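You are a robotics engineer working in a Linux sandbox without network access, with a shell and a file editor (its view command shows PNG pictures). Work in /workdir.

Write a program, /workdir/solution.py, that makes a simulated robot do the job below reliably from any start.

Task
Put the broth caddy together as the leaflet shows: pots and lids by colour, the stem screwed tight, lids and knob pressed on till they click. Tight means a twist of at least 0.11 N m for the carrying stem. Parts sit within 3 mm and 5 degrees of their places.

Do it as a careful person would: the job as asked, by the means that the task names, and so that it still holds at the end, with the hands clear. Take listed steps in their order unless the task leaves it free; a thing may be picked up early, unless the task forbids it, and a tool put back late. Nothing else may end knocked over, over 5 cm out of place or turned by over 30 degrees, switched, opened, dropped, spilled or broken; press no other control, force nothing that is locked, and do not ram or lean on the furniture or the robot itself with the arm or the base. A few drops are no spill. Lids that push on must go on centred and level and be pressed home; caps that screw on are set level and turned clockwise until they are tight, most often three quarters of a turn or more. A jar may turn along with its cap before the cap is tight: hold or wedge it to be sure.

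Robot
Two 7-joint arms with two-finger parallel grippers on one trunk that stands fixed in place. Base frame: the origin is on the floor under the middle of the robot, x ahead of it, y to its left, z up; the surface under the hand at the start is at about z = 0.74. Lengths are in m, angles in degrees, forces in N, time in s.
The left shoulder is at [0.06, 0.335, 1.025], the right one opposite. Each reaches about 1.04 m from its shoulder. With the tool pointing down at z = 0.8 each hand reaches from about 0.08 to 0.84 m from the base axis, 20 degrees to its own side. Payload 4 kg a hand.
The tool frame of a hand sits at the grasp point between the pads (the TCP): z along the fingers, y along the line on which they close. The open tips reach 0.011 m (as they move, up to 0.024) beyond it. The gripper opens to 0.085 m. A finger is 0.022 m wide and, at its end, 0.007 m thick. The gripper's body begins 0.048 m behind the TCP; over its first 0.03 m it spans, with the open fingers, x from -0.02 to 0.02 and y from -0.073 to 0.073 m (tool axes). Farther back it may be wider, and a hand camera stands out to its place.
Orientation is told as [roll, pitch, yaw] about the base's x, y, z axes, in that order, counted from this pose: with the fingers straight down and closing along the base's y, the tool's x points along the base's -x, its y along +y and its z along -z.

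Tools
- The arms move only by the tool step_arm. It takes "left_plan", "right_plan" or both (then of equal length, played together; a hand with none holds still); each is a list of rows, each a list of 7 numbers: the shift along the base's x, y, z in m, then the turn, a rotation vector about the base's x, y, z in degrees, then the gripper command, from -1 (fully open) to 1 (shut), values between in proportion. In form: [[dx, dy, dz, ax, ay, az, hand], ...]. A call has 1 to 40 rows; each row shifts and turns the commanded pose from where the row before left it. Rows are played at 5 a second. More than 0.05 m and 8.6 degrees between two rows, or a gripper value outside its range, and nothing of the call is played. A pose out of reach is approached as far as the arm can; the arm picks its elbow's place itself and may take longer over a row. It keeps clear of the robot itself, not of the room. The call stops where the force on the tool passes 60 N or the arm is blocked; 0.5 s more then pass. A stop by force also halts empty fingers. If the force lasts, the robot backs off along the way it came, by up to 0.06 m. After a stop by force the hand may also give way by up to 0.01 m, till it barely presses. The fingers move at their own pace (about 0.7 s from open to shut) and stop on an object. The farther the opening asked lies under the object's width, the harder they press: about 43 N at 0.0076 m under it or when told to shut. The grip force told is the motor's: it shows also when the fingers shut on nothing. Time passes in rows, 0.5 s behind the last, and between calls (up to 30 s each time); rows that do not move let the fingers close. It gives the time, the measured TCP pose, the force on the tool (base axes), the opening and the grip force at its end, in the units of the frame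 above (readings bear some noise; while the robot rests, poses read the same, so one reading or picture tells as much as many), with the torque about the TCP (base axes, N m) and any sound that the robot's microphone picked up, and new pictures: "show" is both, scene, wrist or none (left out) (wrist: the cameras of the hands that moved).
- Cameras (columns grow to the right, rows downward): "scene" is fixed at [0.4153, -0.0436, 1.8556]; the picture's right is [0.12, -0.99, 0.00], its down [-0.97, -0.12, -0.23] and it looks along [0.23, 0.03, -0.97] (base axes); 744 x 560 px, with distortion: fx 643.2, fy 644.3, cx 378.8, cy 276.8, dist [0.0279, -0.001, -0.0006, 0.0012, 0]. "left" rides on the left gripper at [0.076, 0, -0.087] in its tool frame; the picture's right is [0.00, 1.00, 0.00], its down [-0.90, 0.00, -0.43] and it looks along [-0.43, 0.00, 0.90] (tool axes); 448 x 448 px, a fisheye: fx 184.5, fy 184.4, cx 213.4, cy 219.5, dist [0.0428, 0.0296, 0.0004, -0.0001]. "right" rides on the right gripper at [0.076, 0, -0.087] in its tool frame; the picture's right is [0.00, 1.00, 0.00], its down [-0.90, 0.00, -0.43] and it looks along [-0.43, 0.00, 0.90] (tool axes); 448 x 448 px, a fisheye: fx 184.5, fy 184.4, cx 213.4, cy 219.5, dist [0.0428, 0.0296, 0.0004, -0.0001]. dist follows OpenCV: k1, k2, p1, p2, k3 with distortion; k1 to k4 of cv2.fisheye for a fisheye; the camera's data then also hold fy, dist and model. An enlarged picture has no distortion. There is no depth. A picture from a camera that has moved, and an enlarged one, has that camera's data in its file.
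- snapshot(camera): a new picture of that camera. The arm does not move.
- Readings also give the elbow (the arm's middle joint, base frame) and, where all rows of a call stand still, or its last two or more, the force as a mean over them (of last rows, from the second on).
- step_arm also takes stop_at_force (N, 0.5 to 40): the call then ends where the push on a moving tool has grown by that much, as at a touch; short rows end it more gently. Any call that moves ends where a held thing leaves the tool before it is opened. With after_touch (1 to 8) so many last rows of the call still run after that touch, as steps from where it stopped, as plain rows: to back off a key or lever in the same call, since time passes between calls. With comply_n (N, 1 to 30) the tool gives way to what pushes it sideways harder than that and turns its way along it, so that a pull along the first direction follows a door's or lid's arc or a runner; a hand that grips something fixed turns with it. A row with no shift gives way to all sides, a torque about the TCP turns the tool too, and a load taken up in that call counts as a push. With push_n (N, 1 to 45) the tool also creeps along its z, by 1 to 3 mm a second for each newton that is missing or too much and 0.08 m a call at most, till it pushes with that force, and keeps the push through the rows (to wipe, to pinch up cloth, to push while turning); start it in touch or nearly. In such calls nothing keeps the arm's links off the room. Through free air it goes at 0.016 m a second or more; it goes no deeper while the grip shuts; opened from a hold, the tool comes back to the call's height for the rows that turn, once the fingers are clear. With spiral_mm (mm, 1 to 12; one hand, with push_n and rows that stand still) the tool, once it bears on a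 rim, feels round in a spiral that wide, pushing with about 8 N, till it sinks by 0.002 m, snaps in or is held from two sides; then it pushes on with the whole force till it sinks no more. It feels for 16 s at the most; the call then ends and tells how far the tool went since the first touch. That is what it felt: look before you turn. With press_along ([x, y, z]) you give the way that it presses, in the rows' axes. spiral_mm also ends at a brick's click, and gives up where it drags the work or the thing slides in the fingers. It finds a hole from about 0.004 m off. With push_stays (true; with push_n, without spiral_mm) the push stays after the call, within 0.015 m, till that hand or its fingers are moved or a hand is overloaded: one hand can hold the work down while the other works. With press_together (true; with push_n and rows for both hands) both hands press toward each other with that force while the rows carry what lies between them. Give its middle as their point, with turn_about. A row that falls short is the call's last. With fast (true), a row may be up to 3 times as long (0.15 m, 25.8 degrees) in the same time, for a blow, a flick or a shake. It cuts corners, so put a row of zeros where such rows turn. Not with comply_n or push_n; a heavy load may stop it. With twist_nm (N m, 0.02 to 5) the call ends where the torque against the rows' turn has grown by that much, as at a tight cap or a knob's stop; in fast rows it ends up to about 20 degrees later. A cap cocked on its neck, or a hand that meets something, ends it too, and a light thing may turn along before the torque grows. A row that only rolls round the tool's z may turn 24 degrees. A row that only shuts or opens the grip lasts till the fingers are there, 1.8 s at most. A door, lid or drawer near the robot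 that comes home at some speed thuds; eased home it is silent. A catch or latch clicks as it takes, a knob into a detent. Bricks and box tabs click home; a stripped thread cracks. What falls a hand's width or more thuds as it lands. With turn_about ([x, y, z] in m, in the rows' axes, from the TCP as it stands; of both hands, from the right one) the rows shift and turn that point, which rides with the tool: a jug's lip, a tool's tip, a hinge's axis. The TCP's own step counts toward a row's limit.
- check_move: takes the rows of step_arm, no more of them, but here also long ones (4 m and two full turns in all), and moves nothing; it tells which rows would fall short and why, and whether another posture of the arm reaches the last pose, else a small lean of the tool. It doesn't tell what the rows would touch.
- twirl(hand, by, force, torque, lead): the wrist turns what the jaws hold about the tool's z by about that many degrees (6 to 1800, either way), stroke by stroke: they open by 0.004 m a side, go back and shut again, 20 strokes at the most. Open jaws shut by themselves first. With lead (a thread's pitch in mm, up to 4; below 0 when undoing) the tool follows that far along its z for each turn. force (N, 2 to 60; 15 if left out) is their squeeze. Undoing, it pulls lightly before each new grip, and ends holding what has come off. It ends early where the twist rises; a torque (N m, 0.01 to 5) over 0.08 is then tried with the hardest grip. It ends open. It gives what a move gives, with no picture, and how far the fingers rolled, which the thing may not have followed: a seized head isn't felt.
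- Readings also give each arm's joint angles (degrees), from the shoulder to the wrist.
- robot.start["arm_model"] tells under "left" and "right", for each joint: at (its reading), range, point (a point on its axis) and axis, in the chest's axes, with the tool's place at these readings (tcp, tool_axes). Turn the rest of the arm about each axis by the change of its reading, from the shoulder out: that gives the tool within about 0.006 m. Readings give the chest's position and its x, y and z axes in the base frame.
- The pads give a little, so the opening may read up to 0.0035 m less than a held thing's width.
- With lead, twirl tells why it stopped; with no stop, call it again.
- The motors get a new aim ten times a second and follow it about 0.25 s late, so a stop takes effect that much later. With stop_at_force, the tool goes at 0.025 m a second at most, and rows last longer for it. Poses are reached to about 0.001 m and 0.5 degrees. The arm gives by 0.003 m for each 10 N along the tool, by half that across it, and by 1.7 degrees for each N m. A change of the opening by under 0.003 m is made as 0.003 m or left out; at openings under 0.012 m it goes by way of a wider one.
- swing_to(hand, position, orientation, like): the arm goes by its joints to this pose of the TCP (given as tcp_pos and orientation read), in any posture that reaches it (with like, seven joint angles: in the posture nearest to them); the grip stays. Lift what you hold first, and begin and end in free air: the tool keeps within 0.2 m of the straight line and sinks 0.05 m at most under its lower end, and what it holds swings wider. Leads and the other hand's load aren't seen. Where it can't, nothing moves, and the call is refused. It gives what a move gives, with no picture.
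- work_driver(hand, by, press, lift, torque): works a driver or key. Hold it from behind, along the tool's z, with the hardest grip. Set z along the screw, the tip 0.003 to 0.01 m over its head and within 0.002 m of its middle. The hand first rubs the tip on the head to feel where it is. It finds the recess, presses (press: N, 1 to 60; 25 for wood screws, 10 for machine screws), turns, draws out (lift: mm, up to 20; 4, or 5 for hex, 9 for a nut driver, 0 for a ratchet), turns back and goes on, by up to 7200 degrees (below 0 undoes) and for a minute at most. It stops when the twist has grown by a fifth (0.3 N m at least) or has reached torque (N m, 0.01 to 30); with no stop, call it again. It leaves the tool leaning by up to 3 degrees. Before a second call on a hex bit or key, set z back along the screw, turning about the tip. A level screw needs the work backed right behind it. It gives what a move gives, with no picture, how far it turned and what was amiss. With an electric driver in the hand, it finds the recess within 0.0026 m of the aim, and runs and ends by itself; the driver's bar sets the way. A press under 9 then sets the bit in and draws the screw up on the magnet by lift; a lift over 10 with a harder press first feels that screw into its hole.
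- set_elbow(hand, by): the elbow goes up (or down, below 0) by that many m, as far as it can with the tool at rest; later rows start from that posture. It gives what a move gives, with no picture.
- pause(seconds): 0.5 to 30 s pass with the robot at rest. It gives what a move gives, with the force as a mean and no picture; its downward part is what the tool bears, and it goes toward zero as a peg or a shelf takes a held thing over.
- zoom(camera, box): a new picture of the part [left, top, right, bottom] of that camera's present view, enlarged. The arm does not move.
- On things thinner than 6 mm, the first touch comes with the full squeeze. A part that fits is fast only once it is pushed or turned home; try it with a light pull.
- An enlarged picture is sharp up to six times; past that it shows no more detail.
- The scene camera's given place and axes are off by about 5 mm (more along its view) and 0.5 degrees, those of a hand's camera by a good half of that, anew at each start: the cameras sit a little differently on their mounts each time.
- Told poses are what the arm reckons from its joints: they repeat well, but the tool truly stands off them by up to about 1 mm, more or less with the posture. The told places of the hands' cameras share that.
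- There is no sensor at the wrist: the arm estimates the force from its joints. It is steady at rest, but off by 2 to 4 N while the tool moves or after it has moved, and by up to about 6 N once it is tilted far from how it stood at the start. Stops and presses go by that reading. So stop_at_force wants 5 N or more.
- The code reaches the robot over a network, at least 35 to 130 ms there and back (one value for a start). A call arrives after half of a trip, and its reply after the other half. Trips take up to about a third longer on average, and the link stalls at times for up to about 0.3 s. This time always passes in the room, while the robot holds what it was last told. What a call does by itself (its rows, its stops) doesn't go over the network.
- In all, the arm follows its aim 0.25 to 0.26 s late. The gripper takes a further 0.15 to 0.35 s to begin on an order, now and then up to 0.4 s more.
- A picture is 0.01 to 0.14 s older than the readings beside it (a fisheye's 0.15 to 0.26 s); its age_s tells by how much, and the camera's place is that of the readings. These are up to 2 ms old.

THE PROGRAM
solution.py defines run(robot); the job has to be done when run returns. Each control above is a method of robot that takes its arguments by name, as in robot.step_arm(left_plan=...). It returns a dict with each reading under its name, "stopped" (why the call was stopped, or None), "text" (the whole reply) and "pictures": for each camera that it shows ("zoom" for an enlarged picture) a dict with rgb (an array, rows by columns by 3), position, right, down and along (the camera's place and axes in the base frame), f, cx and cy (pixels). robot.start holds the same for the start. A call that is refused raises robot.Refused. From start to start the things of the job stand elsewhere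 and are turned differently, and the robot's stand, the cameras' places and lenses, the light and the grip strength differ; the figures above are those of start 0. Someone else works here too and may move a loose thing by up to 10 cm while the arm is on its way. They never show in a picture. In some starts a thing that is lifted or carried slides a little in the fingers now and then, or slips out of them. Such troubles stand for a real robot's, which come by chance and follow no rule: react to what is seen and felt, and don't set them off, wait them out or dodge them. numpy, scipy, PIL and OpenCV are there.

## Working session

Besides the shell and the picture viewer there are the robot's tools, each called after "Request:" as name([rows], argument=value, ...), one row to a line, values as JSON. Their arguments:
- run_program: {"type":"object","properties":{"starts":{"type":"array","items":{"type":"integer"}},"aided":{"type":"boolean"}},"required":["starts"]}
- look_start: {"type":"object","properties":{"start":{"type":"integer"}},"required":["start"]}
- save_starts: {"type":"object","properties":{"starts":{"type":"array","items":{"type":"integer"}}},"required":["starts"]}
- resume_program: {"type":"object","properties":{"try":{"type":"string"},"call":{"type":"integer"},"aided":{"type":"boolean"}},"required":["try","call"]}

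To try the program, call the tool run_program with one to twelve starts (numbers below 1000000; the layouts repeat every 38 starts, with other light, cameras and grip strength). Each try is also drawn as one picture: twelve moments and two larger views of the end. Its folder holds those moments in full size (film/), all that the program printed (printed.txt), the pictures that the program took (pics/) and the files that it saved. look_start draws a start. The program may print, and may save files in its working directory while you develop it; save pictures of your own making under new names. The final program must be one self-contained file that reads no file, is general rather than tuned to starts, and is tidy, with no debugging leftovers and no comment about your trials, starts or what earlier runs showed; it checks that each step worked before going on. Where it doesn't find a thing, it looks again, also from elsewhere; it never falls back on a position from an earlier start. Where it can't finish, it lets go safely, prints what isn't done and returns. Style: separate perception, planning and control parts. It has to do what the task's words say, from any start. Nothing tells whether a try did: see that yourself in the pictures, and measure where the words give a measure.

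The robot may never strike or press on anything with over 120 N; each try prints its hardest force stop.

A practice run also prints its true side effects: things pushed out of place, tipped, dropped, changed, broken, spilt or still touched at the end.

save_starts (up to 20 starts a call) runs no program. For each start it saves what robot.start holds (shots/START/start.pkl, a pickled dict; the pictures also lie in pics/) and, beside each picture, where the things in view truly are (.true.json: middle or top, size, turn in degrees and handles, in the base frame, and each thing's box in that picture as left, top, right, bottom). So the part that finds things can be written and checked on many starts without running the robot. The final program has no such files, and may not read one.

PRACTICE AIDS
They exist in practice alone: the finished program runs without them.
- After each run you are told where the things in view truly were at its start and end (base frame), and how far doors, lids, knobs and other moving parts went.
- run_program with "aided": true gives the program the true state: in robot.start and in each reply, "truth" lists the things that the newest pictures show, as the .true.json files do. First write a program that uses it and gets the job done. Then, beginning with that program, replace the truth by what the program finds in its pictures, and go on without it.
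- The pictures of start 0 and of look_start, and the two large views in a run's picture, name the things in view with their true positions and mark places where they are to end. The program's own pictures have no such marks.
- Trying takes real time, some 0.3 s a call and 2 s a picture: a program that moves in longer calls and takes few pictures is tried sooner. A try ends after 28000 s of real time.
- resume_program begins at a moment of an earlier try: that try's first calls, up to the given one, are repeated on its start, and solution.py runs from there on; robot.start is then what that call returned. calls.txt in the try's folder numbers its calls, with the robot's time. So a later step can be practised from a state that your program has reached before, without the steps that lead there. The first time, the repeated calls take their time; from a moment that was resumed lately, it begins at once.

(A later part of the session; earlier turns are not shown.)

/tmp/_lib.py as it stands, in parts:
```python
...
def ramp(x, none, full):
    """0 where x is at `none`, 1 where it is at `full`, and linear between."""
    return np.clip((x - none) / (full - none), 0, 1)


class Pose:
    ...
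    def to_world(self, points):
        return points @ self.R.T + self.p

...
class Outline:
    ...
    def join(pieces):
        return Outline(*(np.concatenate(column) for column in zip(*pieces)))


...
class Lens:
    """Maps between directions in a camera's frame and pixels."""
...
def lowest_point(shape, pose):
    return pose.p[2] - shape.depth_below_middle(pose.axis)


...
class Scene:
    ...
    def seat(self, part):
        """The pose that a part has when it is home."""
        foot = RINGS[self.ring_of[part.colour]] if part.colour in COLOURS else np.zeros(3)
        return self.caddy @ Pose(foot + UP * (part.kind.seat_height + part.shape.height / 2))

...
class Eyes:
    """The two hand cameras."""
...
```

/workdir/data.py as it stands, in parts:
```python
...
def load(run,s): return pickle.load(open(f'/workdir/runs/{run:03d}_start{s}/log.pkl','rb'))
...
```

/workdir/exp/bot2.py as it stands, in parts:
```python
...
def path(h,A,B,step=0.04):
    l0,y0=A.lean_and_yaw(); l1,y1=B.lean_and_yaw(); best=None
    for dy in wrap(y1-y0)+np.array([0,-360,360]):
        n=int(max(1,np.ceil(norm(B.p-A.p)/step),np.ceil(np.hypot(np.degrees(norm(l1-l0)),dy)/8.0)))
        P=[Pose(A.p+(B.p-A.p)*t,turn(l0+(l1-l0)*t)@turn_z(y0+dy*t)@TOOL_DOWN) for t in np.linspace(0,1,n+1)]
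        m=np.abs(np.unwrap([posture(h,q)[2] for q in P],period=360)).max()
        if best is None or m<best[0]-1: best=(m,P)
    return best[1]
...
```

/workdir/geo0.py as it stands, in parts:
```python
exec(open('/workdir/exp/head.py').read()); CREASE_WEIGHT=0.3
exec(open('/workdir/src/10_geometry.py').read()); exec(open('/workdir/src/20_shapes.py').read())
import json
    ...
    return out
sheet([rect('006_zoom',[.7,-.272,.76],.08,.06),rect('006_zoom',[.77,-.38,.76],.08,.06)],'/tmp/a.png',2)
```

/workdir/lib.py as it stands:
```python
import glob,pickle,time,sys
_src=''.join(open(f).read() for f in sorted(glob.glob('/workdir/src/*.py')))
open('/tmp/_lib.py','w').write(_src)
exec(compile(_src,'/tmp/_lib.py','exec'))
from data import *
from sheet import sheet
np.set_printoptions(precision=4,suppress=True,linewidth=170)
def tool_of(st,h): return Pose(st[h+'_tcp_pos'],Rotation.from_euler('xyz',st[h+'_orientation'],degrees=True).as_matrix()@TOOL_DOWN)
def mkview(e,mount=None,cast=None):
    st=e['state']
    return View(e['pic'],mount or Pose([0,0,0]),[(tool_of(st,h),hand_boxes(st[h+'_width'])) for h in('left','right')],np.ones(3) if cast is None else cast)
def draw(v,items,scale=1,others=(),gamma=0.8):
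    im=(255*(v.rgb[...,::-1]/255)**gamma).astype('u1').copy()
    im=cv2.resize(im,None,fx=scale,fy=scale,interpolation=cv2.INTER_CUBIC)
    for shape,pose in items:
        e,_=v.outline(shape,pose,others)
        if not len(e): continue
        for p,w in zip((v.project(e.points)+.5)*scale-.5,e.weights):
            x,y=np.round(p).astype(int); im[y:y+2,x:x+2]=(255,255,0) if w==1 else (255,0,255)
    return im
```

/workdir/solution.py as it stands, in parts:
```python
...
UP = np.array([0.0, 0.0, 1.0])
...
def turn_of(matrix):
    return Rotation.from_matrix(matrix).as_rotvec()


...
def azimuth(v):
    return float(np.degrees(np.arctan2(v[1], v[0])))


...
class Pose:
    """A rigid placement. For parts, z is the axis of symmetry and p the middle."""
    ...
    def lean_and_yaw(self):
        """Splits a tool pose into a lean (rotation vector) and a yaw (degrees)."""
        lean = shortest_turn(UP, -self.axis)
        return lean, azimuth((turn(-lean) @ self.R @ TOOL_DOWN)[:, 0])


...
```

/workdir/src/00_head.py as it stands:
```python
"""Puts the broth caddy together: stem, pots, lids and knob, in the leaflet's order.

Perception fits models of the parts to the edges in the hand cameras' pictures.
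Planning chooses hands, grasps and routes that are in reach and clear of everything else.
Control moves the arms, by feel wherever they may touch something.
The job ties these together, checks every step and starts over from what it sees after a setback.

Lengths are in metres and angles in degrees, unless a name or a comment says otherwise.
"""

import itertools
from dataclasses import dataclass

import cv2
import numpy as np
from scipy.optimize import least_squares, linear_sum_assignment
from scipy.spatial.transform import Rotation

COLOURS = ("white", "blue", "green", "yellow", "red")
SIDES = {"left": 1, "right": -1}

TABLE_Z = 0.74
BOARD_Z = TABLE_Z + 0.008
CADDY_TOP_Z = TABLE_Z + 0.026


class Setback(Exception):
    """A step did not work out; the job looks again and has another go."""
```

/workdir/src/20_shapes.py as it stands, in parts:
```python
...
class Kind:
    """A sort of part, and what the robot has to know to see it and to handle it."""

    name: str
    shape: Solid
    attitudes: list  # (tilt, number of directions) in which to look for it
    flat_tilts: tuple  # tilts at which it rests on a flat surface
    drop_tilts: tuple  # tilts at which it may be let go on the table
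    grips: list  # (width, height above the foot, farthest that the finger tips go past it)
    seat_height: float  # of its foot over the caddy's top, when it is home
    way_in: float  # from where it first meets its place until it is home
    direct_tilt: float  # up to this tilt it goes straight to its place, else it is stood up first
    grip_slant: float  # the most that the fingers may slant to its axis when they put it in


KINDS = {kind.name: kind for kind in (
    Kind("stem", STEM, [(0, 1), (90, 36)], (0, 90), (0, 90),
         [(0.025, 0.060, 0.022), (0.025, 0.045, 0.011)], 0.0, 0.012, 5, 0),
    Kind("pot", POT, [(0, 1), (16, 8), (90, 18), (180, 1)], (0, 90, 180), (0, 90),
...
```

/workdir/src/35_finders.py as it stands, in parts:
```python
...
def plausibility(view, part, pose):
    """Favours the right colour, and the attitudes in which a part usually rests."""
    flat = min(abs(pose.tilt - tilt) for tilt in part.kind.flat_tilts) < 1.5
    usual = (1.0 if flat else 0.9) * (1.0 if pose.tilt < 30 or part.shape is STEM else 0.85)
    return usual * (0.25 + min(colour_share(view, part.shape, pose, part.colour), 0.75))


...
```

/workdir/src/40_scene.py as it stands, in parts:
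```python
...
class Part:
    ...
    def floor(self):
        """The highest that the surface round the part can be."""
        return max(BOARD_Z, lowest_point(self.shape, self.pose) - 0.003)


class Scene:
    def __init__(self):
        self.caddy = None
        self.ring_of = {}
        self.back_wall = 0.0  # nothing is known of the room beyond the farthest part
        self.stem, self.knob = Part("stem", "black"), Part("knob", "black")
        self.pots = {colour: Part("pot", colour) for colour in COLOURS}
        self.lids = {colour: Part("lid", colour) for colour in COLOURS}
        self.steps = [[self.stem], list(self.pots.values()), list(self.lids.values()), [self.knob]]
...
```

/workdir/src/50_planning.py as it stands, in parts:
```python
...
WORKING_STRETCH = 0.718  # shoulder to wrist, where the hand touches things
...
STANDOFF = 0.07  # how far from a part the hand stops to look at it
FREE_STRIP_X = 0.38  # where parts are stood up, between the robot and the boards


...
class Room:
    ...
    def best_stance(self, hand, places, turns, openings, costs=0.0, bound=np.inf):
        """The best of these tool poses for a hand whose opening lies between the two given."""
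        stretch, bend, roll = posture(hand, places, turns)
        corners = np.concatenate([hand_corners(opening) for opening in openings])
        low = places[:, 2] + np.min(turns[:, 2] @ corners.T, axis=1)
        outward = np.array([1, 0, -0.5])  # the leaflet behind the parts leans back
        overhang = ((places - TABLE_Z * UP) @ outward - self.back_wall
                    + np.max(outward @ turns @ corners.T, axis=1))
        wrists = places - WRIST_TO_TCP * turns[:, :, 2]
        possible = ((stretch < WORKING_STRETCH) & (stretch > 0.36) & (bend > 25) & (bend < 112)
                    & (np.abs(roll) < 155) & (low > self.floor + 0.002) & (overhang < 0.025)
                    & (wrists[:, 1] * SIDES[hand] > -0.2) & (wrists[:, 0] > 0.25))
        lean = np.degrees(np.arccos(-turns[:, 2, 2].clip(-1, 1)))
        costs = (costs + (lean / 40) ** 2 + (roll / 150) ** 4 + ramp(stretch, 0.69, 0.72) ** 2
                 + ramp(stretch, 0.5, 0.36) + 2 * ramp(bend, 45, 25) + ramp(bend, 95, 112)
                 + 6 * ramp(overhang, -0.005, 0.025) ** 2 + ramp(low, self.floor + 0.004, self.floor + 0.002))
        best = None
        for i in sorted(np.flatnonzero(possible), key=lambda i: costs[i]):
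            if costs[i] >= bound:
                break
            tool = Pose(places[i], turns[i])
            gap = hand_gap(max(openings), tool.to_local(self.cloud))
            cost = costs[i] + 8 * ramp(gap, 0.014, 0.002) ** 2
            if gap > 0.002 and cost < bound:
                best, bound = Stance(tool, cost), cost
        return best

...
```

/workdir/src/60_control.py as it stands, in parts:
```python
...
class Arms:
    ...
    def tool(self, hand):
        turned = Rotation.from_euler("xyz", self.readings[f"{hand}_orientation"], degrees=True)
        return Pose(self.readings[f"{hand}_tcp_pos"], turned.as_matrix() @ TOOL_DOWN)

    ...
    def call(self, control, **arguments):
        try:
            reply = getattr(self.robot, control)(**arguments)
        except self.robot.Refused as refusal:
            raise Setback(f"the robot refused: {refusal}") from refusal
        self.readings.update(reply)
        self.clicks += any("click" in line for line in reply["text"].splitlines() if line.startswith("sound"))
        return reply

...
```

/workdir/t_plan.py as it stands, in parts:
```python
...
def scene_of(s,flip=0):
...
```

View /workdir/start0/pics/000_scene.png

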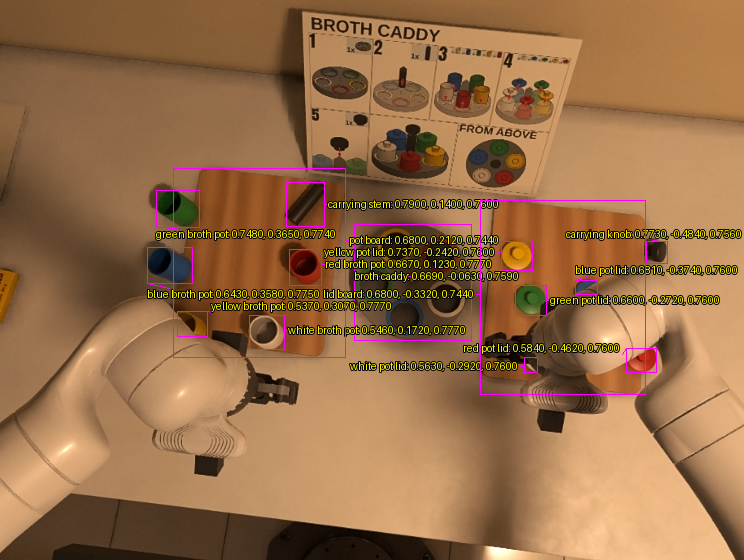

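```bash
cd /workdir && python - <<'E'
s=open('src/50_planning.py').read()
s=s.replace("FREE_STRIP_X = 0.38  # where parts are stood up, between the robot and the boards\n","")
open('src/50_planning.py','w').write(s)
s=open('src/00_head.py').read()
s=s.replace("CADDY_TOP_Z = TABLE_Z + 0.026\n","CADDY_TOP_Z = TABLE_Z + 0.026\nFREE_STRIP_X = 0.37  # bare table between the robot and the boards, where parts can be stood up\n")
open('src/00_head.py','w').write(s)
s=open('src/40_scene.py').read()
s=s.replace("""        return max(BOARD_Z, lowest_point(self.shape, self.pose) - 0.003)""","""        surface = TABLE_Z if self.pose.p[0] < FREE_STRIP_X + 0.025 else BOARD_Z
        return max(surface, lowest_point(self.shape, self.pose) - 0.003)""")
open('src/40_scene.py','w').write(s)
E
(timeout 550 python t_plan.py 0 $(seq 0 37) > /tmp/p0.txt &  timeout 550 python t_plan.py 1 $(seq 0 37) > /tmp/p1.txt; wait); cat /tmp/p0.txt; cut -d'|' -f1-2 /tmp/p1.txt
```

```text
0 bs L97/19>90 R52/12>0 R0/2 br36@-149|wp L8/1|bp L0/1|gp L0/1|yp L15/2|rp L15/2|wl R0/1|bl R0/1|gl R0/1|yl R8/2|rl R0/1|bk R45/7>0 R8/1 2s
1 bs FAIL!!! br28@103|wp L8/1|bp L0/1|gp L8/0|yp L0/1|rp L0/0|wl R0/1|bl R0/1|gl R0/1|yl R0/1|rl R0/1|bk R8/1 1s
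2 bs L75/19>0 R0/2 br44@114|wp L15/2|bp L0/0|gp L8/0|yp L8/2|rp L0/0|wl R0/1|bl R0/1|gl R0/1|yl R0/1|rl R8/2|bk R8/1 1s
3 bs L105/22>90 R45/10>0 R0/2 br44@177|wp L0/0|bp L0/0|gp L8/1|yp L8/1|rp L0/0|wl R0/1|bl R8/2|gl R8/1|yl R8/2|rl R0/1|bk R8/1 1s
4 bs R82/17>90 L45/10>0 R0/2 br44@176|wp L0/0|bp L0/0|gp L8/0|yp L8/1|rp L0/0|wl R0/2|bl R0/1|gl R0/1|yl R0/1|rl R8/2|bk R8/1 1s
5 bs R60/14>0 R0/2 br36@111|wp L8/1|bp L8/1|gp L15/2|yp R23/4|rp L8/1|wl R0/1|bl R0/1|gl R0/1|yl R8/2|rl R0/1|bk R8/1 1s
6 bs R120/37>90 L52/12>0 R0/2 br28@64|wp L15/1|bp L8/1|gp L0/0|yp L8/1|rp L8/2|wl R0/1|bl R0/2|gl R0/1|yl R0/1|rl R0/1|bk R0/0 2s
7 bs L75/18>0 R0/2 br36@111|wp L0/0|bp L0/0|gp L0/0|yp L0/1|rp L0/0|wl R0/1|bl R0/1|gl R0/1|yl R0/1|rl R0/1|bk R8/1 1s
8 bs L75/17>0 R0/2 br36@111|wp L15/2|bp L0/0|gp L8/0|yp L8/1|rp L0/0|wl R0/1|bl R0/1|gl R0/1|yl R0/1|rl R0/1|bk R0/0 1s
9 bs L97/20>90 R52/12>0 R0/2 br36@111|wp L0/0|bp L8/1|gp L15/2|yp R23/4|rp L8/1|wl R0/1|bl R0/1|gl R0/1|yl R0/1|rl R0/1|bk R8/1 2s
10 pull 0.008|bs L90/19>90 R45/10>0 R0/2 br44@69|wp R8/3|bp L23/2|gp L8/1|yp L8/1|rp R15/4|wl R8/2|bl R0/1|gl R0/1|yl R8/2|rl R15/3|bk R15/2 2s
11 bs L75/18>0 L0/2 br36@-91|wp L0/0|bp L0/0|gp L8/1|yp L8/1|rp L8/1|wl R0/1|bl R0/1|gl R8/1|yl R15/3|rl R0/1|bk R0/0 1s
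12 bs R45/12>0 R0/2 br44@110|wp L0/0|bp L0/0|gp L8/0|yp L8/1|rp L0/0|wl R0/1|bl R0/1|gl R0/1|yl R0/1|rl R0/1|bk R8/1 1s
13 bs FAIL!!! br28@91|wp L0/0|bp L8/0|gp L8/1|yp L0/1|rp L0/0|wl R8/2|bl R0/1|gl R0/1|yl R8/2|rl R0/1|bk R8/1 1s
14 bs L75/21>0 R0/2 br44@102|wp L0/0|bp L0/0|gp L8/0|yp R8/3|rp L0/0|wl R8/2|bl R0/1|gl R0/1|yl R0/1|rl R0/2|bk R8/1 1s
15 bs L90/16>90 R52/12>0 R0/2 br44@97|wp L0/0|bp L8/1|gp L15/1|yp R23/5|rp L0/0|wl R0/1|bl R0/2|gl R8/1|yl R0/1|rl R0/1|bk R0/0 2s
16 pull 0.024|bs L97/26>90 R45/10>0 R0/2 br36@119|wp L15/2|bp L0/0|gp L8/1|yp L15/2|rp L15/2|wl R0/1|bl R0/1|gl R8/2|yl R15/3|rl R8/2|bk R8/1 1s
17 bs L97/19>90 R45/10>0 R0/2 br36@107|wp L8/1|bp L0/0|gp L0/0|yp L8/1|rp L0/0|wl R8/2|bl R0/1|gl R0/1|yl R0/1|rl R0/1|bk R8/1 1s
18 bs L75/18>0 R0/2 br44@100|wp L0/0|bp L0/0|gp L8/1|yp L15/4|rp L0/0|wl R0/1|bl R0/1|gl R0/1|yl R0/1|rl R8/2|bk R0/0 1s
19 bs L90/16>90 R45/10>0 R0/2 br36@109|wp L0/0|bp L0/0|gp L8/1|yp L8/1|rp L0/0|wl R8/2|bl R0/1|gl R0/1|yl R0/1|rl R8/2|bk R8/1 2s
20 bs L60/13>0 R0/2 br36@106|wp L0/0|bp L0/0|gp L8/0|yp R15/3|rp L0/0|wl R8/2|bl R0/1|gl R0/1|yl R8/2|rl R8/2|bk R8/1 1s
21 bs L38/10>0 R0/2 br44@103|wp L15/2|bp L0/0|gp L8/0|yp L8/1|rp L0/0|wl R0/1|bl R0/2|gl R0/1|yl R0/1|rl R0/1|bk R8/1 1s
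22 bs L97/19>90 R45/10>0 R0/2 br44@-166|wp L0/0|bp L0/0|gp L8/1|yp L8/1|rp L8/1|wl R0/1|bl R0/1|gl R0/1|yl R8/2|rl R0/1|bk R8/0 1s
23 bs L75/18>0 R0/2 br44@168|wp L0/0|bp L8/1|gp L8/0|yp L8/1|rp L0/0|wl R0/1|bl R0/1|gl R0/1|yl R0/1|rl R0/1|bk R8/1 1s
24 bs L97/19>90 R52/12>0 R0/2 br36@110|wp L0/0|bp L0/1|gp L15/2|yp R15/3|rp L8/1|wl R0/1|bl R0/1|gl R0/1|yl R8/2|rl R0/1|bk R8/0 2s
25 bs L68/17>0 R0/2 br36@110|wp L0/0|bp L0/0|gp L8/1|yp L15/2|rp L0/0|wl R0/2|bl R0/1|gl R0/1|yl R0/1|rl R8/2|bk R8/1 1s
26 bs L45/10>0 R0/2 br44@111|wp L8/1|bp L0/0|gp L8/1|yp L23/3|rp L0/0|wl R0/1|bl R0/1|gl R0/1|yl R0/1|rl R8/2|bk R0/0 1s
27 bs R135/42>90 R45/12>0 R0/2 br36@-157|wp L8/1|bp L0/0|gp L0/0|yp L0/0|rp L8/1|wl R8/2|bl R0/1|gl R0/1|yl R0/1|rl R0/1|bk R105/21>90 L45/8>0 R8/1 2s
28 bs L60/13>0 L15/2>0 R0/2 br36@107|wp L15/2|bp L0/0|gp L0/0|yp L8/1|rp L0/0|wl R8/2|bl R0/1|gl R0/1|yl R0/1|rl R0/2|bk R8/1 1s
29 bs R45/11>0 R0/2 br44@-178|wp L0/0|bp L8/1|gp L15/2|yp R15/3|rp L15/3|wl R0/1|bl R0/1|gl R0/1|yl R0/1|rl R0/1|bk R8/1 1s
30 bs L105/30>90 R52/12>0 L0/2 br36@-112|wp L15/2|bp L0/1|gp L8/1|yp L0/1|rp L0/0|wl R0/1|bl R8/2|gl R8/2|yl R8/2|rl R0/1|bk R8/1 2s
31 bs L82/28>0 R0/2 br44@50|wp L8/1|bp L0/0|gp L0/0|yp L15/4|rp L8/1|wl R0/2|bl R0/1|gl R8/2|yl R8/2|rl R23/5|bk R30/5>0 R8/1 1s
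32 bs L0/0>0 R0/2 br44@108|wp L0/0|bp L0/1|gp L0/0|yp L15/4|rp L0/0|wl R0/1|bl R0/1|gl R0/1|yl R0/1|rl R0/1|bk R15/1 1s
33 bs L68/16>0 R0/2 br36@112|wp L0/0|bp L8/1|gp L15/2|yp R15/3|rp L8/1|wl R0/1|bl R0/1|gl R0/1|yl R8/2|rl R0/1|bk R15/1 1s
34 bs L60/12>0 R0/2 br36@105|wp L0/0|bp L0/0|gp L8/1|yp L8/1|rp L0/0|wl R0/1|bl R8/2|gl R8/1|yl R8/2|rl R0/2|bk R8/1 1s
35 bs L52/11>0 R0/2 br44@171|wp L8/1|bp L15/2|gp L15/4|yp L8/1|rp L0/0|wl R0/1|bl R0/1|gl R0/1|yl R0/1|rl R0/2|bk R8/0 1s
36 bs L90/16>90 R60/12>0 R0/1 br44@177|wp L15/2|bp L0/0|gp L8/0|yp L8/1|rp L0/0|wl R0/1|bl R0/1|gl R0/1|yl R0/1|rl R8/2|bk R8/1 2s
37 bs L97/20>90 R45/10>0 R0/2 br36@111|wp L0/0|bp L23/3|gp L23/5|yp R15/3|rp L15/3|wl R0/1|bl R0/1|gl R8/2|yl R8/2|rl R0/1|bk R0/0 2s
0 bs L68/15>0 R0/2 br36@-149|wp L8/1
1 bs L82/23>0 R0/2 br36@102|wp L8/1
2 bs L60/13>0 R0/1 br44@114|wp L15/2
3 bs L45/10>0 R0/2 br44@177|wp L0/0
4 bs FAIL!!! br44@176|wp L0/0
5 bs L97/19>90 R45/10>0 R0/2 br36@111|wp L8/1
6 bs R60/21>0 R0/2 br28@64|wp L15/1
7 bs L68/16>0 R0/2 br36@111|wp L0/0
8 bs R45/11>0 R0/2 br36@111|wp L15/2
9 bs L52/12>0 R0/2 br36@111|wp L0/0
10 pull 0.008|bs R45/12>0 R0/2 br44@69
11 bs L75/16>0 L0/2 br36@-91|wp L0/0
12 bs L68/15>0 R0/2 br44@110|wp L0/0
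13 bs FAIL!!! br28@91|wp L0/0
14 bs R45/12>0 R0/2 br44@102|wp L0/0
15 bs L68/21>0 R0/2 br44@97|wp L0/0
16 pull 0.024|bs L90/21>90 R52/12>0 R0/2 br36@119
17 bs R52/15>0 R0/2 br36@107|wp L8/1
18 bs L45/10>0 R0/2 br44@100|wp L0/0
19 bs L60/13>0 R0/2 br36@109|wp L0/0
20 bs L90/17>90 R60/13>0 R0/1 br36@106|wp L0/0
21 bs L75/17>0 R0/2 br44@103|wp L15/2
22 bs L60/14>0 R0/2 br44@-166|wp L0/0
23 bs FAIL!!! br28@93|wp L0/0
24 bs L68/18>0 R0/2 br36@110|wp L0/0
25 bs R82/22>0 R0/2 br36@110|wp L0/0
26 bs L68/14>0 R0/2 br44@111|wp L8/1
27 bs R45/12>0 R0/2 br36@-157|wp L8/1
28 bs R75/20>0 R0/1 br36@107|wp L15/2
29 bs L52/17>0 R0/2 br44@-178|wp L0/0
30 bs L60/13>0 L0/2 br36@-112|wp L15/2
31 bs L68/16>0 R0/2 br44@50|wp L8/1
32 bs L0/0>0 R0/2 br44@108|wp L0/0
33 bs L82/15>90 R52/12>0 R0/2 br36@112|wp L0/0
34 bs L97/19>90 R45/10>0 R0/2 br36@105|wp L0/0
35 bs L112/27>90 R45/10>0 R0/2 br44@171|wp L8/1
36 bs L82/15>90 L52/15>0 R0/2 br44@177|wp L15/2
37 bs L68/16>0 R0/2 br36@111|wp L0/0
```

```bash
cd /workdir && cat data.py; cat > /tmp/d1.py <<'E'
import sys; sys.path.insert(0,'/workdir')
from t_plan import *
ims=[]
for s in (1,13,4,23,6,27):
    sc=scene_of(s)
    im=np.full((400,400,3),255,'u1'); c=sc.stem.pose.p
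    for p in sc.parts+[None]:
        pts=p.pose.to_world(p.shape.skin) if p else sc.caddy.to_world(CADDY_SKIN)
        for q in pts:
            u,v=int(200-(q[1]-c[1])*1200),int(200-(q[0]-c[0])*1200)
            cv2.circle(im,(u,v),1,(0,0,0) if p is sc.stem else (0,0,255),-1)
    cv2.putText(im,str(s),(5,20),0,.7,(0,0,0))
    ims.append(im)
cv2.imwrite('/tmp/a.png',np.vstack([np.hstack(ims[:3]),np.hstack(ims[3:])]))
E
python /tmp/d1.py
```

```text
import pickle,glob,re
def load(run,s): return pickle.load(open(f'/workdir/runs/{run:03d}_start{s}/log.pkl','rb'))
S8=[0,2,3,4,5,13,21,27,48,69]
```

View /tmp/a.png

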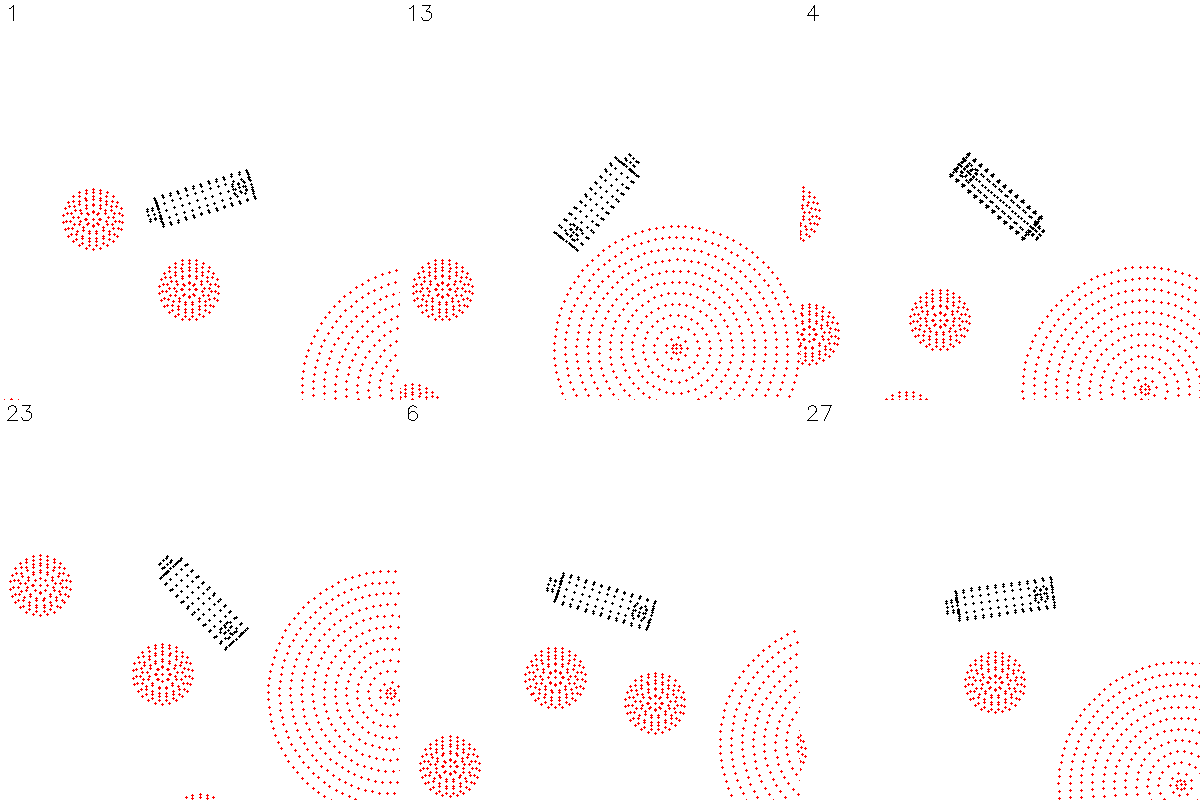

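```bash
cd /workdir && python - <<'E'
s=open('src/20_shapes.py').read()
s=s.replace("""         [(0.025, 0.060, 0.022), (0.025, 0.045, 0.011)], 0.0, 0.012, 5, 0),""","""         [(0.025, 0.060, 0.022)] + [(0.025, height, 0.011) for height in (0.045, 0.070, 0.030, 0.015)],
         0.0, 0.012, 5, 0),""")
open('src/20_shapes.py','w').write(s)
s=open('src/40_scene.py').read()
a=s.index('        """The highest that the surface round the part can be."""'); b=s.index('class Scene')
s=s[:a]+'''        """The level of the surface round the part; one that leans is taken to lean on a board."""
        foot = lowest_point(self.shape, self.pose)
        flat = self.pose.p[0] < BOARDS_FROM_X or self.kind.rests_flat(self.pose)
        return TABLE_Z if flat and foot < (TABLE_Z + BOARD_Z) / 2 else max(BOARD_Z, foot - 0.003)


'''+s[b:]
open('src/40_scene.py','w').write(s)
s=open('src/00_head.py').read()
s=s.replace("FREE_STRIP_X = 0.37  # bare table between the robot and the boards, where parts can be stood up\n","FREE_STRIP_X = 0.37  # bare table between the robot and the boards, where parts can be stood up\nBOARDS_FROM_X = 0.41\n")
open('src/00_head.py','w').write(s)
s=open('src/20_shapes.py').read()
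s=s.replace("""to its axis when they put it in
""","""to its axis when they put it in

    def rests_flat(self, pose):
        return min(abs(pose.tilt - tilt) for tilt in self.flat_tilts) < 1.5
""")
open('src/20_shapes.py','w').write(s)
s=open('src/35_finders.py').read()
s=s.replace("""    flat = min(abs(pose.tilt - tilt) for tilt in part.kind.flat_tilts) < 1.5
    usual = (1.0 if flat else 0.9)""","""    usual = (1.0 if part.kind.rests_flat(pose) else 0.9)""")
open('src/35_finders.py','w').write(s)
s=open('src/50_planning.py').read()
s=s.replace("""ramp(low, self.floor + 0.004, self.floor + 0.002))
""","""ramp(low, self.floor + 0.004, self.floor + 0.002)
                 + 10 * ((low < BOARD_Z + 0.002) & (places[:, 0] > BOARDS_FROM_X)))
""")
open('src/50_planning.py','w').write(s)
E
(timeout 550 python t_plan.py 0 $(seq 0 37) > /tmp/p0.txt &  timeout 550 python t_plan.py 1 $(seq 0 37) > /tmp/p1.txt; wait); paste <(sed 's/ br[0-9].*//' /tmp/p0.txt) <(sed 's/ br[0-9].*//' /tmp/p1.txt) | column -t -s$'\t'; grep -c FAIL /tmp/p0.txt; awk '{print $NF}' /tmp/p0.txt | sort | uniq -c
```

```text
0
      9 1s
     28 2s
      1 3sbash: column: command not found
```

```bash
cd /workdir && paste <(sed 's/ br[0-9].*//' /tmp/p0.txt) <(sed 's/ br[0-9].*//' /tmp/p1.txt) | expand -t 52; grep -o '[a-z][plk] [^|]*>[^|]*' /tmp/p0.txt
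```

```text
0 bs L97/19>90 R52/12>0 R0/2                        0 bs L68/15>0 R0/2
1 bs L82/17>90 R45/10>0 R0/2                        1 bs L82/23>0 R0/2
2 bs L75/19>0 R0/2                                  2 bs L60/13>0 R0/1
3 bs L97/21>90 R45/10>0 R0/2                        3 bs L45/10>0 R0/2
4 bs L60/19>0 R0/2                                  4 bs L82/19>90 R45/10>0 R0/2
5 bs R60/14>0 R0/2                                  5 bs L97/19>90 R45/10>0 R0/2
6 bs L82/22>90 R45/10>0 R0/2                        6 bs R60/21>0 R0/2
7 bs L75/18>0 R0/2                                  7 bs L68/16>0 R0/2
8 bs L75/17>0 R0/2                                  8 bs R45/11>0 R0/2
9 bs L97/20>90 R52/12>0 R0/2                        9 bs L52/12>0 R0/2
10 pull 0.008|bs L75/22>0 R0/2                      10 pull 0.008|bs R45/12>0 R0/2
11 bs L68/17>0 L0/2                                 11 bs L75/16>0 L0/2
12 bs R45/12>0 R0/2                                 12 bs L68/15>0 R0/2
13 bs L97/30>90 R45/10>0 L0/2                       13 bs L68/30>0 L0/2
14 bs L75/21>0 R0/2                                 14 bs R45/12>0 R0/2
15 bs L90/16>90 R52/12>0 R0/2                       15 bs L68/21>0 R0/2
16 pull 0.024|bs L82/18>90 R45/10>0 R0/2            16 pull 0.024|bs L90/17>90 R52/12>0 R0/2
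17 bs L97/19>90 R45/10>0 R0/2                       17 bs R52/15>0 R0/2
18 bs L75/18>0 R0/2                                 18 bs L45/10>0 R0/2
19 bs L90/16>90 R45/10>0 R0/2                       19 bs L60/13>0 R0/2
20 bs L60/13>0 R0/2                                 20 bs L90/17>90 R60/13>0 R0/1
21 bs L38/10>0 R0/2                                 21 bs L75/17>0 R0/2
22 bs L97/19>90 R45/10>0 R0/2                       22 bs L60/14>0 R0/2
23 bs L75/18>0 R0/2                                 23 bs L90/18>90 R45/10>0 R0/2
24 bs L97/19>90 R52/12>0 R0/2                       24 bs L68/18>0 R0/2
25 bs L68/17>0 R0/2                                 25 bs R82/22>0 R0/2
26 bs L45/10>0 R0/2                                 26 bs L68/14>0 R0/2
27 bs L45/15>0 R0/2                                 27 bs R45/12>0 R0/2
28 bs L60/13>0 L15/2>0 R0/2                         28 bs R75/20>0 R0/1
29 bs R45/11>0 R0/2                                 29 bs L52/17>0 R0/2
30 bs L90/21>90 R45/10>0 L0/2                       30 bs L60/13>0 L0/2
31 bs L75/23>0 R0/2                                 31 bs L68/16>0 R0/2
32 bs L0/0>0 R0/2                                   32 bs L0/0>0 R0/2
33 bs L68/16>0 R0/2                                 33 bs L82/15>90 R52/12>0 R0/2
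34 bs L60/12>0 R0/2                                 34 bs L97/19>90 R45/10>0 R0/2
35 bs L52/11>0 R0/2                                 35 bs L90/19>90 R45/10>0 R0/2
36 bs R75/25>0 R0/2                                 36 bs L82/15>90 L52/15>0 R0/2
37 bs L97/20>90 R45/10>0 R0/2                       37 bs L52/15>0 R0/2
bk R45/7>0 R8/1 2s
bk R105/20>90 L45/8>0 R8/1 2s
bk R30/5>0 R8/1 2s
```

```bash
cd /workdir && cat runs/009_start32/calls.txt | head -12; ls runs/009_start32 | head -20; cat runs/009_start32/printed.txt | head -30; ls exp; sed -n 1,60p exp/e5.py 2>/dev/null | head -80
```

```text
1 2.8 s step_arm
2 9.3 s step_arm
3 10.1 s step_arm
4 11.0 s step_arm
5 11.8 s step_arm
6 13.1 s step_arm
7 14.4 s step_arm
8 16.4 s step_arm
9 17.3 s step_arm
10 18.1 s step_arm
11 20.6 s step_arm
12 26.0 s step_arm
calls.txt
film
film.png
log.pkl
log.txt
pics
printed.txt
solution.py
base.py
bot2.py
e1.py
e2.py
e3.py
e4.py
e5.py
head.py
def run(robot):
    b=Bot(robot); b.g={'left':gcmd(0.037),'right':1}
    T={}
    def tr(cam,*names,name=''):
        r=b.snap(cam,name); t=truth(r); T.update(t)
        for n in names: b.say('   TRUE',[v for k,v in t.get(n,{}).items() if k in('name','centre','yaw','tilt','foot_top_z')])
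    b.go('left',b.cmd['left'].at_height(0.95)); b.go('right',b.cmd['right'].at_height(0.9))
    b.go('right',Pose.of_tool([0.55,-0.35,0.96],-90),g=-1)
    c=np.array([0.569,-0.053,0.766])
    def ring(a): return c+0.067*heading(a)
    def zb(h,name): b.zbox(h,[120,170,306,356],name)
    for nm,p,a,off in (('white',[0.484,0.125],152,0.0),('red',[0.610,0.152],224,0.002)):
        y=(a-180)%360 if a>180 else a
        if nm=='white': y=a
        b.go('left',Pose.of_tool([*p,0.92],y),g=gcmd(0.07)); b.go('left',Pose.of_tool([*p,0.795],y)); b.grip('left',1); b.brief('left','pot gripped')
        b.go('left',Pose.of_tool([*p,0.93],y)); zb('left','inhand pot')
        q=ring(a)+[off,0,0]
        b.go('left',Pose.of_tool([*q[:2],0.93],y)); b.go('left',Pose.of_tool([*q[:2],0.83],y)); b.brief('left','over'); tr('left',nm+' broth pot',name='over ring')
        b.go('left',Pose.of_tool([*q[:2],0.78],y),step=0.005,stop_at_force=7); b.brief('left','down'); tr('left',nm+' broth pot','broth caddy',name='in ring')
        b.up(robot.step_arm(left_plan=[[0,0,0,0,0,0,1]]*3,push_n=12,spiral_mm=4)); b.brief('left','spiral'); b.cmd['left']=b.T('left'); tr('left',nm+' broth pot','broth caddy',name='in ring')
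        b.grip('left',gcmd(0.062)); b.go('left',b.cmd['left'].at_height(0.93)); tr('left',nm+' broth pot','broth caddy',name='placed')
    b.go('left',Pose.of_tool([0.5,0.3,0.96],90))
    for nm,p,a,off in (('white',[0.528,-0.307],152,0.0),('yellow',[0.739,-0.260],224,0.002)):
        y=-28 if nm=='white' else -136
        b.go('right',reachable('right',np.array([*p,0.90]),y),g=gcmd(0.04)); G=reachable('right',np.array([*p,0.7795]),y); b.go('right',G); b.grip('right',1); b.brief('right','lid gripped')
        b.go('right',G.at_height(0.93)); zb('right','inhand lid')
        pot=np.array(T[('white' if nm=='white' else 'red')+' broth pot']['centre']); q=pot+[off,0,0]
        b.go('right',Pose([*q[:2],0.93],G.R)); b.go('right',Pose([*q[:2],0.85],G.R)); b.brief('right','over'); tr('right',nm+' pot lid',name='over pot')
        b.go('right',Pose([*q[:2],0.80],G.R),step=0.004,stop_at_force=7); b.brief('right','down'); tr('right',nm+' pot lid','broth caddy',name='on pot')
        for f in (15,25,35):
            b.up(robot.step_arm(right_plan=[[0,0,0,0,0,0,1]]*4,push_n=f,press_along=[0,0,-1])); b.brief('right','press %d'%f); tr('right',nm+' pot lid',name='on pot')
        b.cmd['right']=b.T('right')
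        b.grip('right',gcmd(0.04)); b.go('right',b.cmd['right'].at_height(0.93)); tr('right',nm+' pot lid','broth caddy',name='placed')
    p=[0.787,-0.436]; G=reachable('right',np.array([*p,0.776]),-60)
    b.go('right',G.at_height(0.9),g=gcmd(0.06)); b.go('right',G); b.grip('right',1); b.brief('right','knob gripped')
    b.go('right',G.at_height(0.95)); zb('right','inhand knob')
    b.go('right',Pose([*c[:2],0.95],G.R)); b.go('right',Pose([*c[:2],0.895],G.R)); tr('right','carrying knob',name='over stem')
    b.go('right',Pose([*c[:2],0.85],G.R),step=0.004,stop_at_force=7); b.brief('right','down'); tr('right','carrying knob',name='on stem')
    for f in (15,25,35):
        b.up(robot.step_arm(right_plan=[[0,0,0,0,0,0,1]]*4,push_n=f,press_along=[0,0,-1])); b.brief('right','press %d'%f); tr('right','carrying knob',name='on stem')
    b.cmd['right']=b.T('right')
    b.grip('right',gcmd(0.06)); b.go('right',b.cmd['right'].at_height(0.96)); tr('right','carrying knob','broth caddy',name='placed')
    b.r.start.pop('pictures',0); b.save()
```

```bash
cd /workdir && df -h . | tail -1; du -sh runs; ls runs/009_start32/pics | head -12; grep -n -E "zoom|snapshot" runs/009_start32/calls.txt | head -5; cat runs/009_start32/pics/$(ls runs/009_start32/pics | grep zoom.json | head -1); echo; head -c 1500 runs/009_start32/log.txt; python - <<'E'
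from data import *
L=load(9,32); print(L.keys()); e=L['log'][0]; print(e.keys()); print(e['state'].keys()); print(e['state'].get('text'))
E
```

```text
/dev/vda        252G  1.9G   80G   3% /
392M	runs
068_left.json
068_left.png
078_zoom.json
078_zoom.png
081_left.json
081_left.png
083_left.json
083_left.png
086_left.json
086_left.png
089_left.json
089_left.png
16:16 30.8 s snapshot
17:17 30.9 s snapshot
19:19 35.4 s snapshot
25:25 49.1 s snapshot
31:31 60.3 s snapshot
{"position": [0.5507, 0.0896, 1.0164], "right": [-0.4685, -0.8835, 0.0005], "down": [-0.7988, 0.4238, 0.427], "along": [-0.3775, 0.1997, -0.9042], "f": 345.9, "cx": 225.0, "cy": 110.4, "age_s": 0.257}
pot gripped left t 139.0 22 [0.4843, 0.1249, 0.7951] [0.0, 0.2, 152.0] err [ 0.3 -0.1  0.1] F [1.5, -0.8, 0.6] w 0.0499 28.9 stop  []
over left t 143.6 31 [0.5099, -0.0217, 0.8296] [0.0, 0.2, 152.0] err [ 0.1 -0.2 -0.4] F [1.3, 0.3, 0.4] w 0.0499 28.7 stop  []
   TRUE ['white broth pot', [0.509, -0.022, 0.812], 148.0, 0, [0.783, 0.841]]
!! left t 146.2 37 [0.5099, -0.0214, 0.7908] [0.0, 0.2, 152.0] err [ 0.1  0.1 10.8] F [2.5, 0.4, 2.4] w 0.0499 29.1 stop stopped in row 10 (left hand): the force on the tool changed by as muc []
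down left t 146.2 37 [0.5099, -0.0214, 0.7908] [0.0, 0.2, 152.0] err [0. 0. 0.] F [2.5, 0.4, 2.4] w 0.0499 29.1 stop stopped in row 10 (left hand): the force on the tool changed by as muc []
   TRUE ['white broth pot', [0.509, -0.021, 0.773], 148.0, 0, [0.744, 0.802]]
   TRUE ['broth caddy', [0.569, -0.054, 0.759], -83.0, 0, [0.74, 0.778]]
spiral left t 163.4 73 [0.5099, -0.0214, 0.7907] [0.0, 0.4, 151.8] err [ 0.   0.  -0.1] F [1.3, 0.5, 8.2] w 0.0499 28.1 stop  ['the left tool went since the first touch: [-0.0001, 0.0001, 0.0]']
   TRUE ['white broth pot', [0.509, -0.021, 0.773], 148.0, 0, [0.744, 0.802]]
   TRUE ['broth caddy', [0.567, -0.055, 0.759], -84.0, 0, [0.74, 0.778]]
   TRUE ['white broth pot', [0.509, -0.021, 0.773], 148.0, 0, [0.744, 0.802]]
   TRUE ['broth caddy', [0.567, -0.055, 0.759], -84.0, 0, [0.74, 0.778]]
pot gripped left t 173.6 88 [0.6087, 0.1529, 0.7896] [0.0, -0.4, 44.2] err [-1.3  0.9 -5.4] F [2.2, 0.6, 0.2] w 0.0499 28.7 stodict_keys(['start', 'log'])
dict_keys(['pic', 'cam', 'name', 'state', 'truth'])
dict_keys(['stopped', 'time_s', 'left_tcp_pos', 'left_orientation', 'left_ft_force', 'left_wrist_torque', 'left_width', 'left_gripper_force', 'left_joint angles', 'left_elbow', 'right_tcp_pos', 'right_orientation', 'right_ft_force', 'right_still pressing with', 'right_wrist_torque', 'right_width', 'right_gripper_force', 'right_joint angles', 'right_elbow', 'chest position', 'chest axes', 'taken', "left joints allow a turn about the tool's z of", "right joints allow a turn about the tool's z of", 'left_mean force', 'right_mean force'])
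None
```

```bash
cd /workdir && mkdir -p dev && cat > dev/tail.py <<'E'


# ---------------------------------------------------------------- development wrapper
import pickle as _pk, time as _time, traceback as _tb, builtins as _bi, base64 as _b64, zlib as _zl
np.set_printoptions(precision=4, suppress=True, linewidth=200)
_D = dict(n=0, t=0.0, truth={}, views=[], depth=0, label='', cpu=0.0)
_LOG = open('log.txt', 'w')
_KNOWN = ('time_s', 'left_', 'right_', 'chest', 'left joints', 'right joints', 'taken', 'truth')
def _log(*a):
    _LOG.write(f"{_D['n']:4d} {_D['t']:6.1f} " + ' ' * _D['depth'] + ' '.join(str(x) for x in a) + '\n'); _LOG.flush()
def print(*a):
    _log('PRINT', *a); _bi.print(f"[{_D['n']}]", *a)
def _tname(p):
    return {'pot': f'{p.colour} broth pot', 'lid': f'{p.colour} pot lid', 'stem': 'carrying stem', 'knob': 'carrying knob'}[p.kind.name]
def _err(name, pose, dz=0.0):
    if pose is None: return 'None' + (f" TRUE {_D['truth'][name]['centre']}" if name in _D['truth'] else '')
    s = f"{pose.p} tilt {pose.tilt:.1f}@{azimuth(pose.axis):.0f}"
    t = _D['truth'].get(name)
    if t: s += f" ERR {np.round((pose.p - t['centre'] - dz * UP) * 1000, 1)} truetilt {t['tilt']} yaw {t['yaw']}"
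    return s
class _Spy:
    def __init__(self, robot):
        self._r = robot; self.Refused = robot.Refused; self.start = robot.start
    def __getattr__(self, name):
        def f(**k):
            try: r = getattr(self._r, name)(**k)
            except self._r.Refused as e:
                _log('REFUSED', name, e); raise
            _D['n'] += 1; _D['t'] = r.get('time_s', _D['t'])
            tr = r.get('truth')
            if tr:
                for t in (tr['things'] if isinstance(tr, dict) else tr): _D['truth'][t['name']] = t
            if name in ('snapshot', 'zoom'): return r
            h = k.get('hand') or ('left' if 'left_plan' in k else 'right')
            rows = k.get(h + '_plan', [])
            opts = {a: b for a, b in k.items() if not a.endswith('_plan') and a not in ('hand', 'press_along')}
            extra = [l for l in r['text'].splitlines() if l.strip() and not l.startswith(_KNOWN) and not l.startswith('stopped')]
            _log(f"  .{name[:5]} {h[0].upper()} {len(rows)}r {opts or ''} -> {np.array(r[h + '_tcp_pos'])} {r[h + '_orientation']} F{r[h + '_ft_force']} w{r[h + '_width']}",
                 f"STOP[{r['stopped']}]" if r['stopped'] else '', ' | '.join(extra)[:400])
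            return r
        return f
def _trace(cls, name, before=None, after=None):
    old = getattr(cls, name)
    def new(self, *a, **k):
        if before: _log('>', name, before(self, *a, **k))
        _D['depth'] += 1; label, _D['label'] = _D['label'], name; c = _time.process_time()
        try: r = old(self, *a, **k)
        except Setback as e:
            _D['depth'] -= 1; _log('! ', name, e); raise
        finally: _D['label'] = label
        _D['depth'] -= 1
        if after: _log('<', name, after(self, r, *a, **k), f'cpu {_time.process_time() - c:.1f}')
        return r
    setattr(cls, name, new)
_view = Eyes.view
def _view2(self, hand, picture):
    _D['views'].append(dict(n=_D['n'], hand=hand, label=_D['label'], png=cv2.imencode('.png', np.asarray(picture['rgb']))[1].tobytes(),
        pic={k: v for k, v in picture.items() if k != 'rgb'}, state={k: v for k, v in self.arms.readings.items() if k.startswith(('left_', 'right_'))},
        mount=(self.mounts[hand].p, self.mounts[hand].R), cast=self.casts[hand], truth=dict(_D['truth']), scene=_dump_scene(self.scene, self.arms)))
    return _view(self, hand, picture)
Eyes.view = _view2
def _pp(p): return None if p is None else (p.p, p.R)
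def _dump_scene(sc, arms):
    return dict(caddy=_pp(sc.caddy), ring_of=dict(sc.ring_of), back_wall=sc.back_wall,
        parts={p.name: {k: (_pp(v) if isinstance(v, Pose) else v) for k, v in vars(p).items() if k not in ('kind', 'shape')} for p in sc.parts},
        loads={h: l and (l.part.name, _pp(l.held), l.width) for h, l in arms.loads.items()})
_fit = fit_pose
def fit_pose(*a, **k):
    _D['fit'] = r = _fit(*a, **k); return r
def _keep(name):
    old = globals()[name]
    def new(*a, **k):
        r = old(*a, **k)
        if r is not None: _D['fit'] = r
        return r
    globals()[name] = new
_keep('search_part'); _keep('search_held')
def _fs(): f = _D.get('fit'); return f and f"sup {f.support:.2f} vis {f.visible:.2f}"
_trace(Eyes, 'find_caddy', None, lambda s, r, *a: f"{r} {_err('broth caddy', s.scene.caddy, .007)} {_fs()}")
_trace(Eyes, 'track_caddy', None, lambda s, r, *a: f"{r} {_err('broth caddy', s.scene.caddy, .007)} az {azimuth(s.scene.caddy.R[:, 0]):.1f} z {_D['fit'].pose.p[2]:.4f} {_fs()}")
_trace(Eyes, 'track_part', None, lambda s, r, h, p, spot, *a: f"{p.name} {_err(_tname(p), p.pose)} {_fs()}")
_trace(Eyes, 'find_parts', lambda s, h, ps: [p.name for p in ps], lambda s, r, h, ps: f"missing {[p.name for p in ps if p.pose is None]}")
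_trace(Eyes, 'measure_load', None, lambda s, r, h: (lambda l: f"held {l.held.p} {l.held.axis} -> {_err(_tname(l.part), s.arms.tool(h) @ l.held)} {_fs()}")(s.arms.loads[h]))
_trace(Eyes, 'measure_seat', None, lambda s, r, h, p: f"{r.p} (nominal {s.scene.seat(p).p}) {_fs()}")
_trace(Eyes, 'is_home', None, lambda s, r, h, p: f"{r} {p.name} {_err(_tname(p), _D['fit'].pose)} seat {s.scene.seat(p).p} {_fs()}")
_trace(Planner, 'transfer', None, lambda s, r, p, *a, **k: f"{p.name} {r.hand} held {r.grasp.held.p} slant {r.grasp.slant:.0f} pick {r.pick.p} lean {180 - r.pick.tilt:.0f} yaw {r.pick.lean_and_yaw()[1]:.0f} place {r.place.p} lean {180 - r.place.tilt:.0f} yaw {r.place.lean_and_yaw()[1]:.0f} goal {r.goal and round(r.goal.tilt)} cost {r.cost:.1f}")
_trace(Job, 'calibrate', lambda s, h: h, lambda s, r, h: f"{s.eyes.mounts[h].p} {np.degrees(turn_of(s.eyes.mounts[h].R))} caddy {_err('broth caddy', s.scene.caddy, .007)}")
for _n in ('pick_up', 'put_down', 'put_in', 'lower_in', 'press_until_click', 'screw_tight', 'pull_caddy', 'find_again', 'let_go', 'approach', 'make_room'):
    if hasattr(Job, _n): _trace(Job, _n, lambda s, *a, **k: [x.p if isinstance(x, Pose) else x.name if isinstance(x, Part) else x for x in a if not isinstance(x, (Transfer, Grasp))])
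_advance = Job.advance
def _advance2(self, part):
    e = self.eyes
    _D.setdefault('ckpt', {})[_D['n']] = dict(scene=_dump_scene(self.scene, self.arms), mounts={h: _pp(m) for h, m in e.mounts.items()}, casts=dict(e.casts),
        lenses={h: dict(vars(l)) for h, l in e.lenses.items()}, brackets={h: _pp(b) for h, b in e.brackets.items()}, openings=dict(self.arms.openings))
    _log('==== advance', part.name); _advance(self, part)
Job.advance = _advance2
def _restore(job, c):
    sc, e = job.scene, job.eyes
    sc.caddy, sc.ring_of, sc.back_wall = Pose(*c['scene']['caddy']), c['scene']['ring_of'], c['scene']['back_wall']
    for p in sc.parts:
        for k, v in c['scene']['parts'][p.name].items(): setattr(p, k, Pose(*v) if isinstance(v, tuple) else v)
    e.mounts = {h: Pose(*m) for h, m in c['mounts'].items()}; e.casts = c['casts']; e.brackets = {h: Pose(*m) for h, m in c['brackets'].items()}
    for h, l in c['lenses'].items():
        e.lenses[h] = Lens.__new__(Lens); vars(e.lenses[h]).update(l)
    job.arms.openings = c['openings']; job.survey = lambda: None
def run(robot):
    try:
        job = Job(_Spy(robot))
        if _RESUME:
            _D['n'] = _RESUME[0]; _restore(job, _pk.loads(_zl.decompress(_b64.b64decode(_RESUME[1]))))
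        if _ONLY: job.scene.steps = job.scene.steps[:_ONLY] if not _RESUME else job.scene.steps[:_ONLY]
        job.run()
    except Exception:
        _log(_tb.format_exc()); _bi.print(_tb.format_exc()[-700:])
    finally:
        _log('END cpu', _time.process_time())
        _pk.dump(dict(views=_D['views'], ckpt=_D.get('ckpt', {})), open('log.pkl', 'wb'))
E
cat > build.py <<'E'
"""build.py [final | dev [RUNDIR CALL]]"""
import sys,glob,pickle,zlib,base64
src=''.join(open(f).read() for f in sorted(glob.glob('/workdir/src/*.py'))).rstrip('\n')+'\n'
if sys.argv[1]=='dev':
    res=None
    if len(sys.argv)>2:
        ck=pickle.load(open(f'/workdir/runs/{sys.argv[2]}/log.pkl','rb'))['ckpt']; n=int(sys.argv[3])
        res=(n,base64.b64encode(zlib.compress(pickle.dumps(ck[n]))).decode())
    src+=f"\n_RESUME={res!r}\n_ONLY=None\n"+open('/workdir/dev/tail.py').read()
compile(src,'solution.py','exec')
open('/workdir/solution.py','w').write(src); print(len(src.splitlines()),'lines')
E
python - <<'E'
s=open('/workdir/src/60_control.py').read()
s=s.replace("""self.clicks += any("click" in line for line in reply["text"].splitlines() if line.startswith("sound"))""","""self.clicks += "click" in reply["text"]""")
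open('/workdir/src/60_control.py','w').write(s)
s=open('/workdir/src/50_planning.py').read()
s=s.replace("""        possible = ((stretch < WORKING_STRETCH) & (stretch > 0.36) & (bend > 25) & (bend < 112)
""","""        lean = np.degrees(np.arccos(-turns[:, 2, 2].clip(-1, 1)))
        possible = ((stretch < WORKING_STRETCH) & (stretch > 0.36) & (bend > 25) & (bend < 112) & (lean < 62)
""").replace("""(wrists[:, 0] > 0.25))
        lean = np.degrees(np.arccos(-turns[:, 2, 2].clip(-1, 1)))
""","""(wrists[:, 0] > 0.25))
""")
open('/workdir/src/50_planning.py','w').write(s)
E
(timeout 550 python t_plan.py 0 $(seq 0 37) > /tmp/p0.txt &  timeout 550 python t_plan.py 1 $(seq 0 37) > /tmp/p1.txt; wait); grep -h FAIL /tmp/p0.txt /tmp/p1.txt | cut -c1-80;  python build.py dev
```

```text
1829 lines
```

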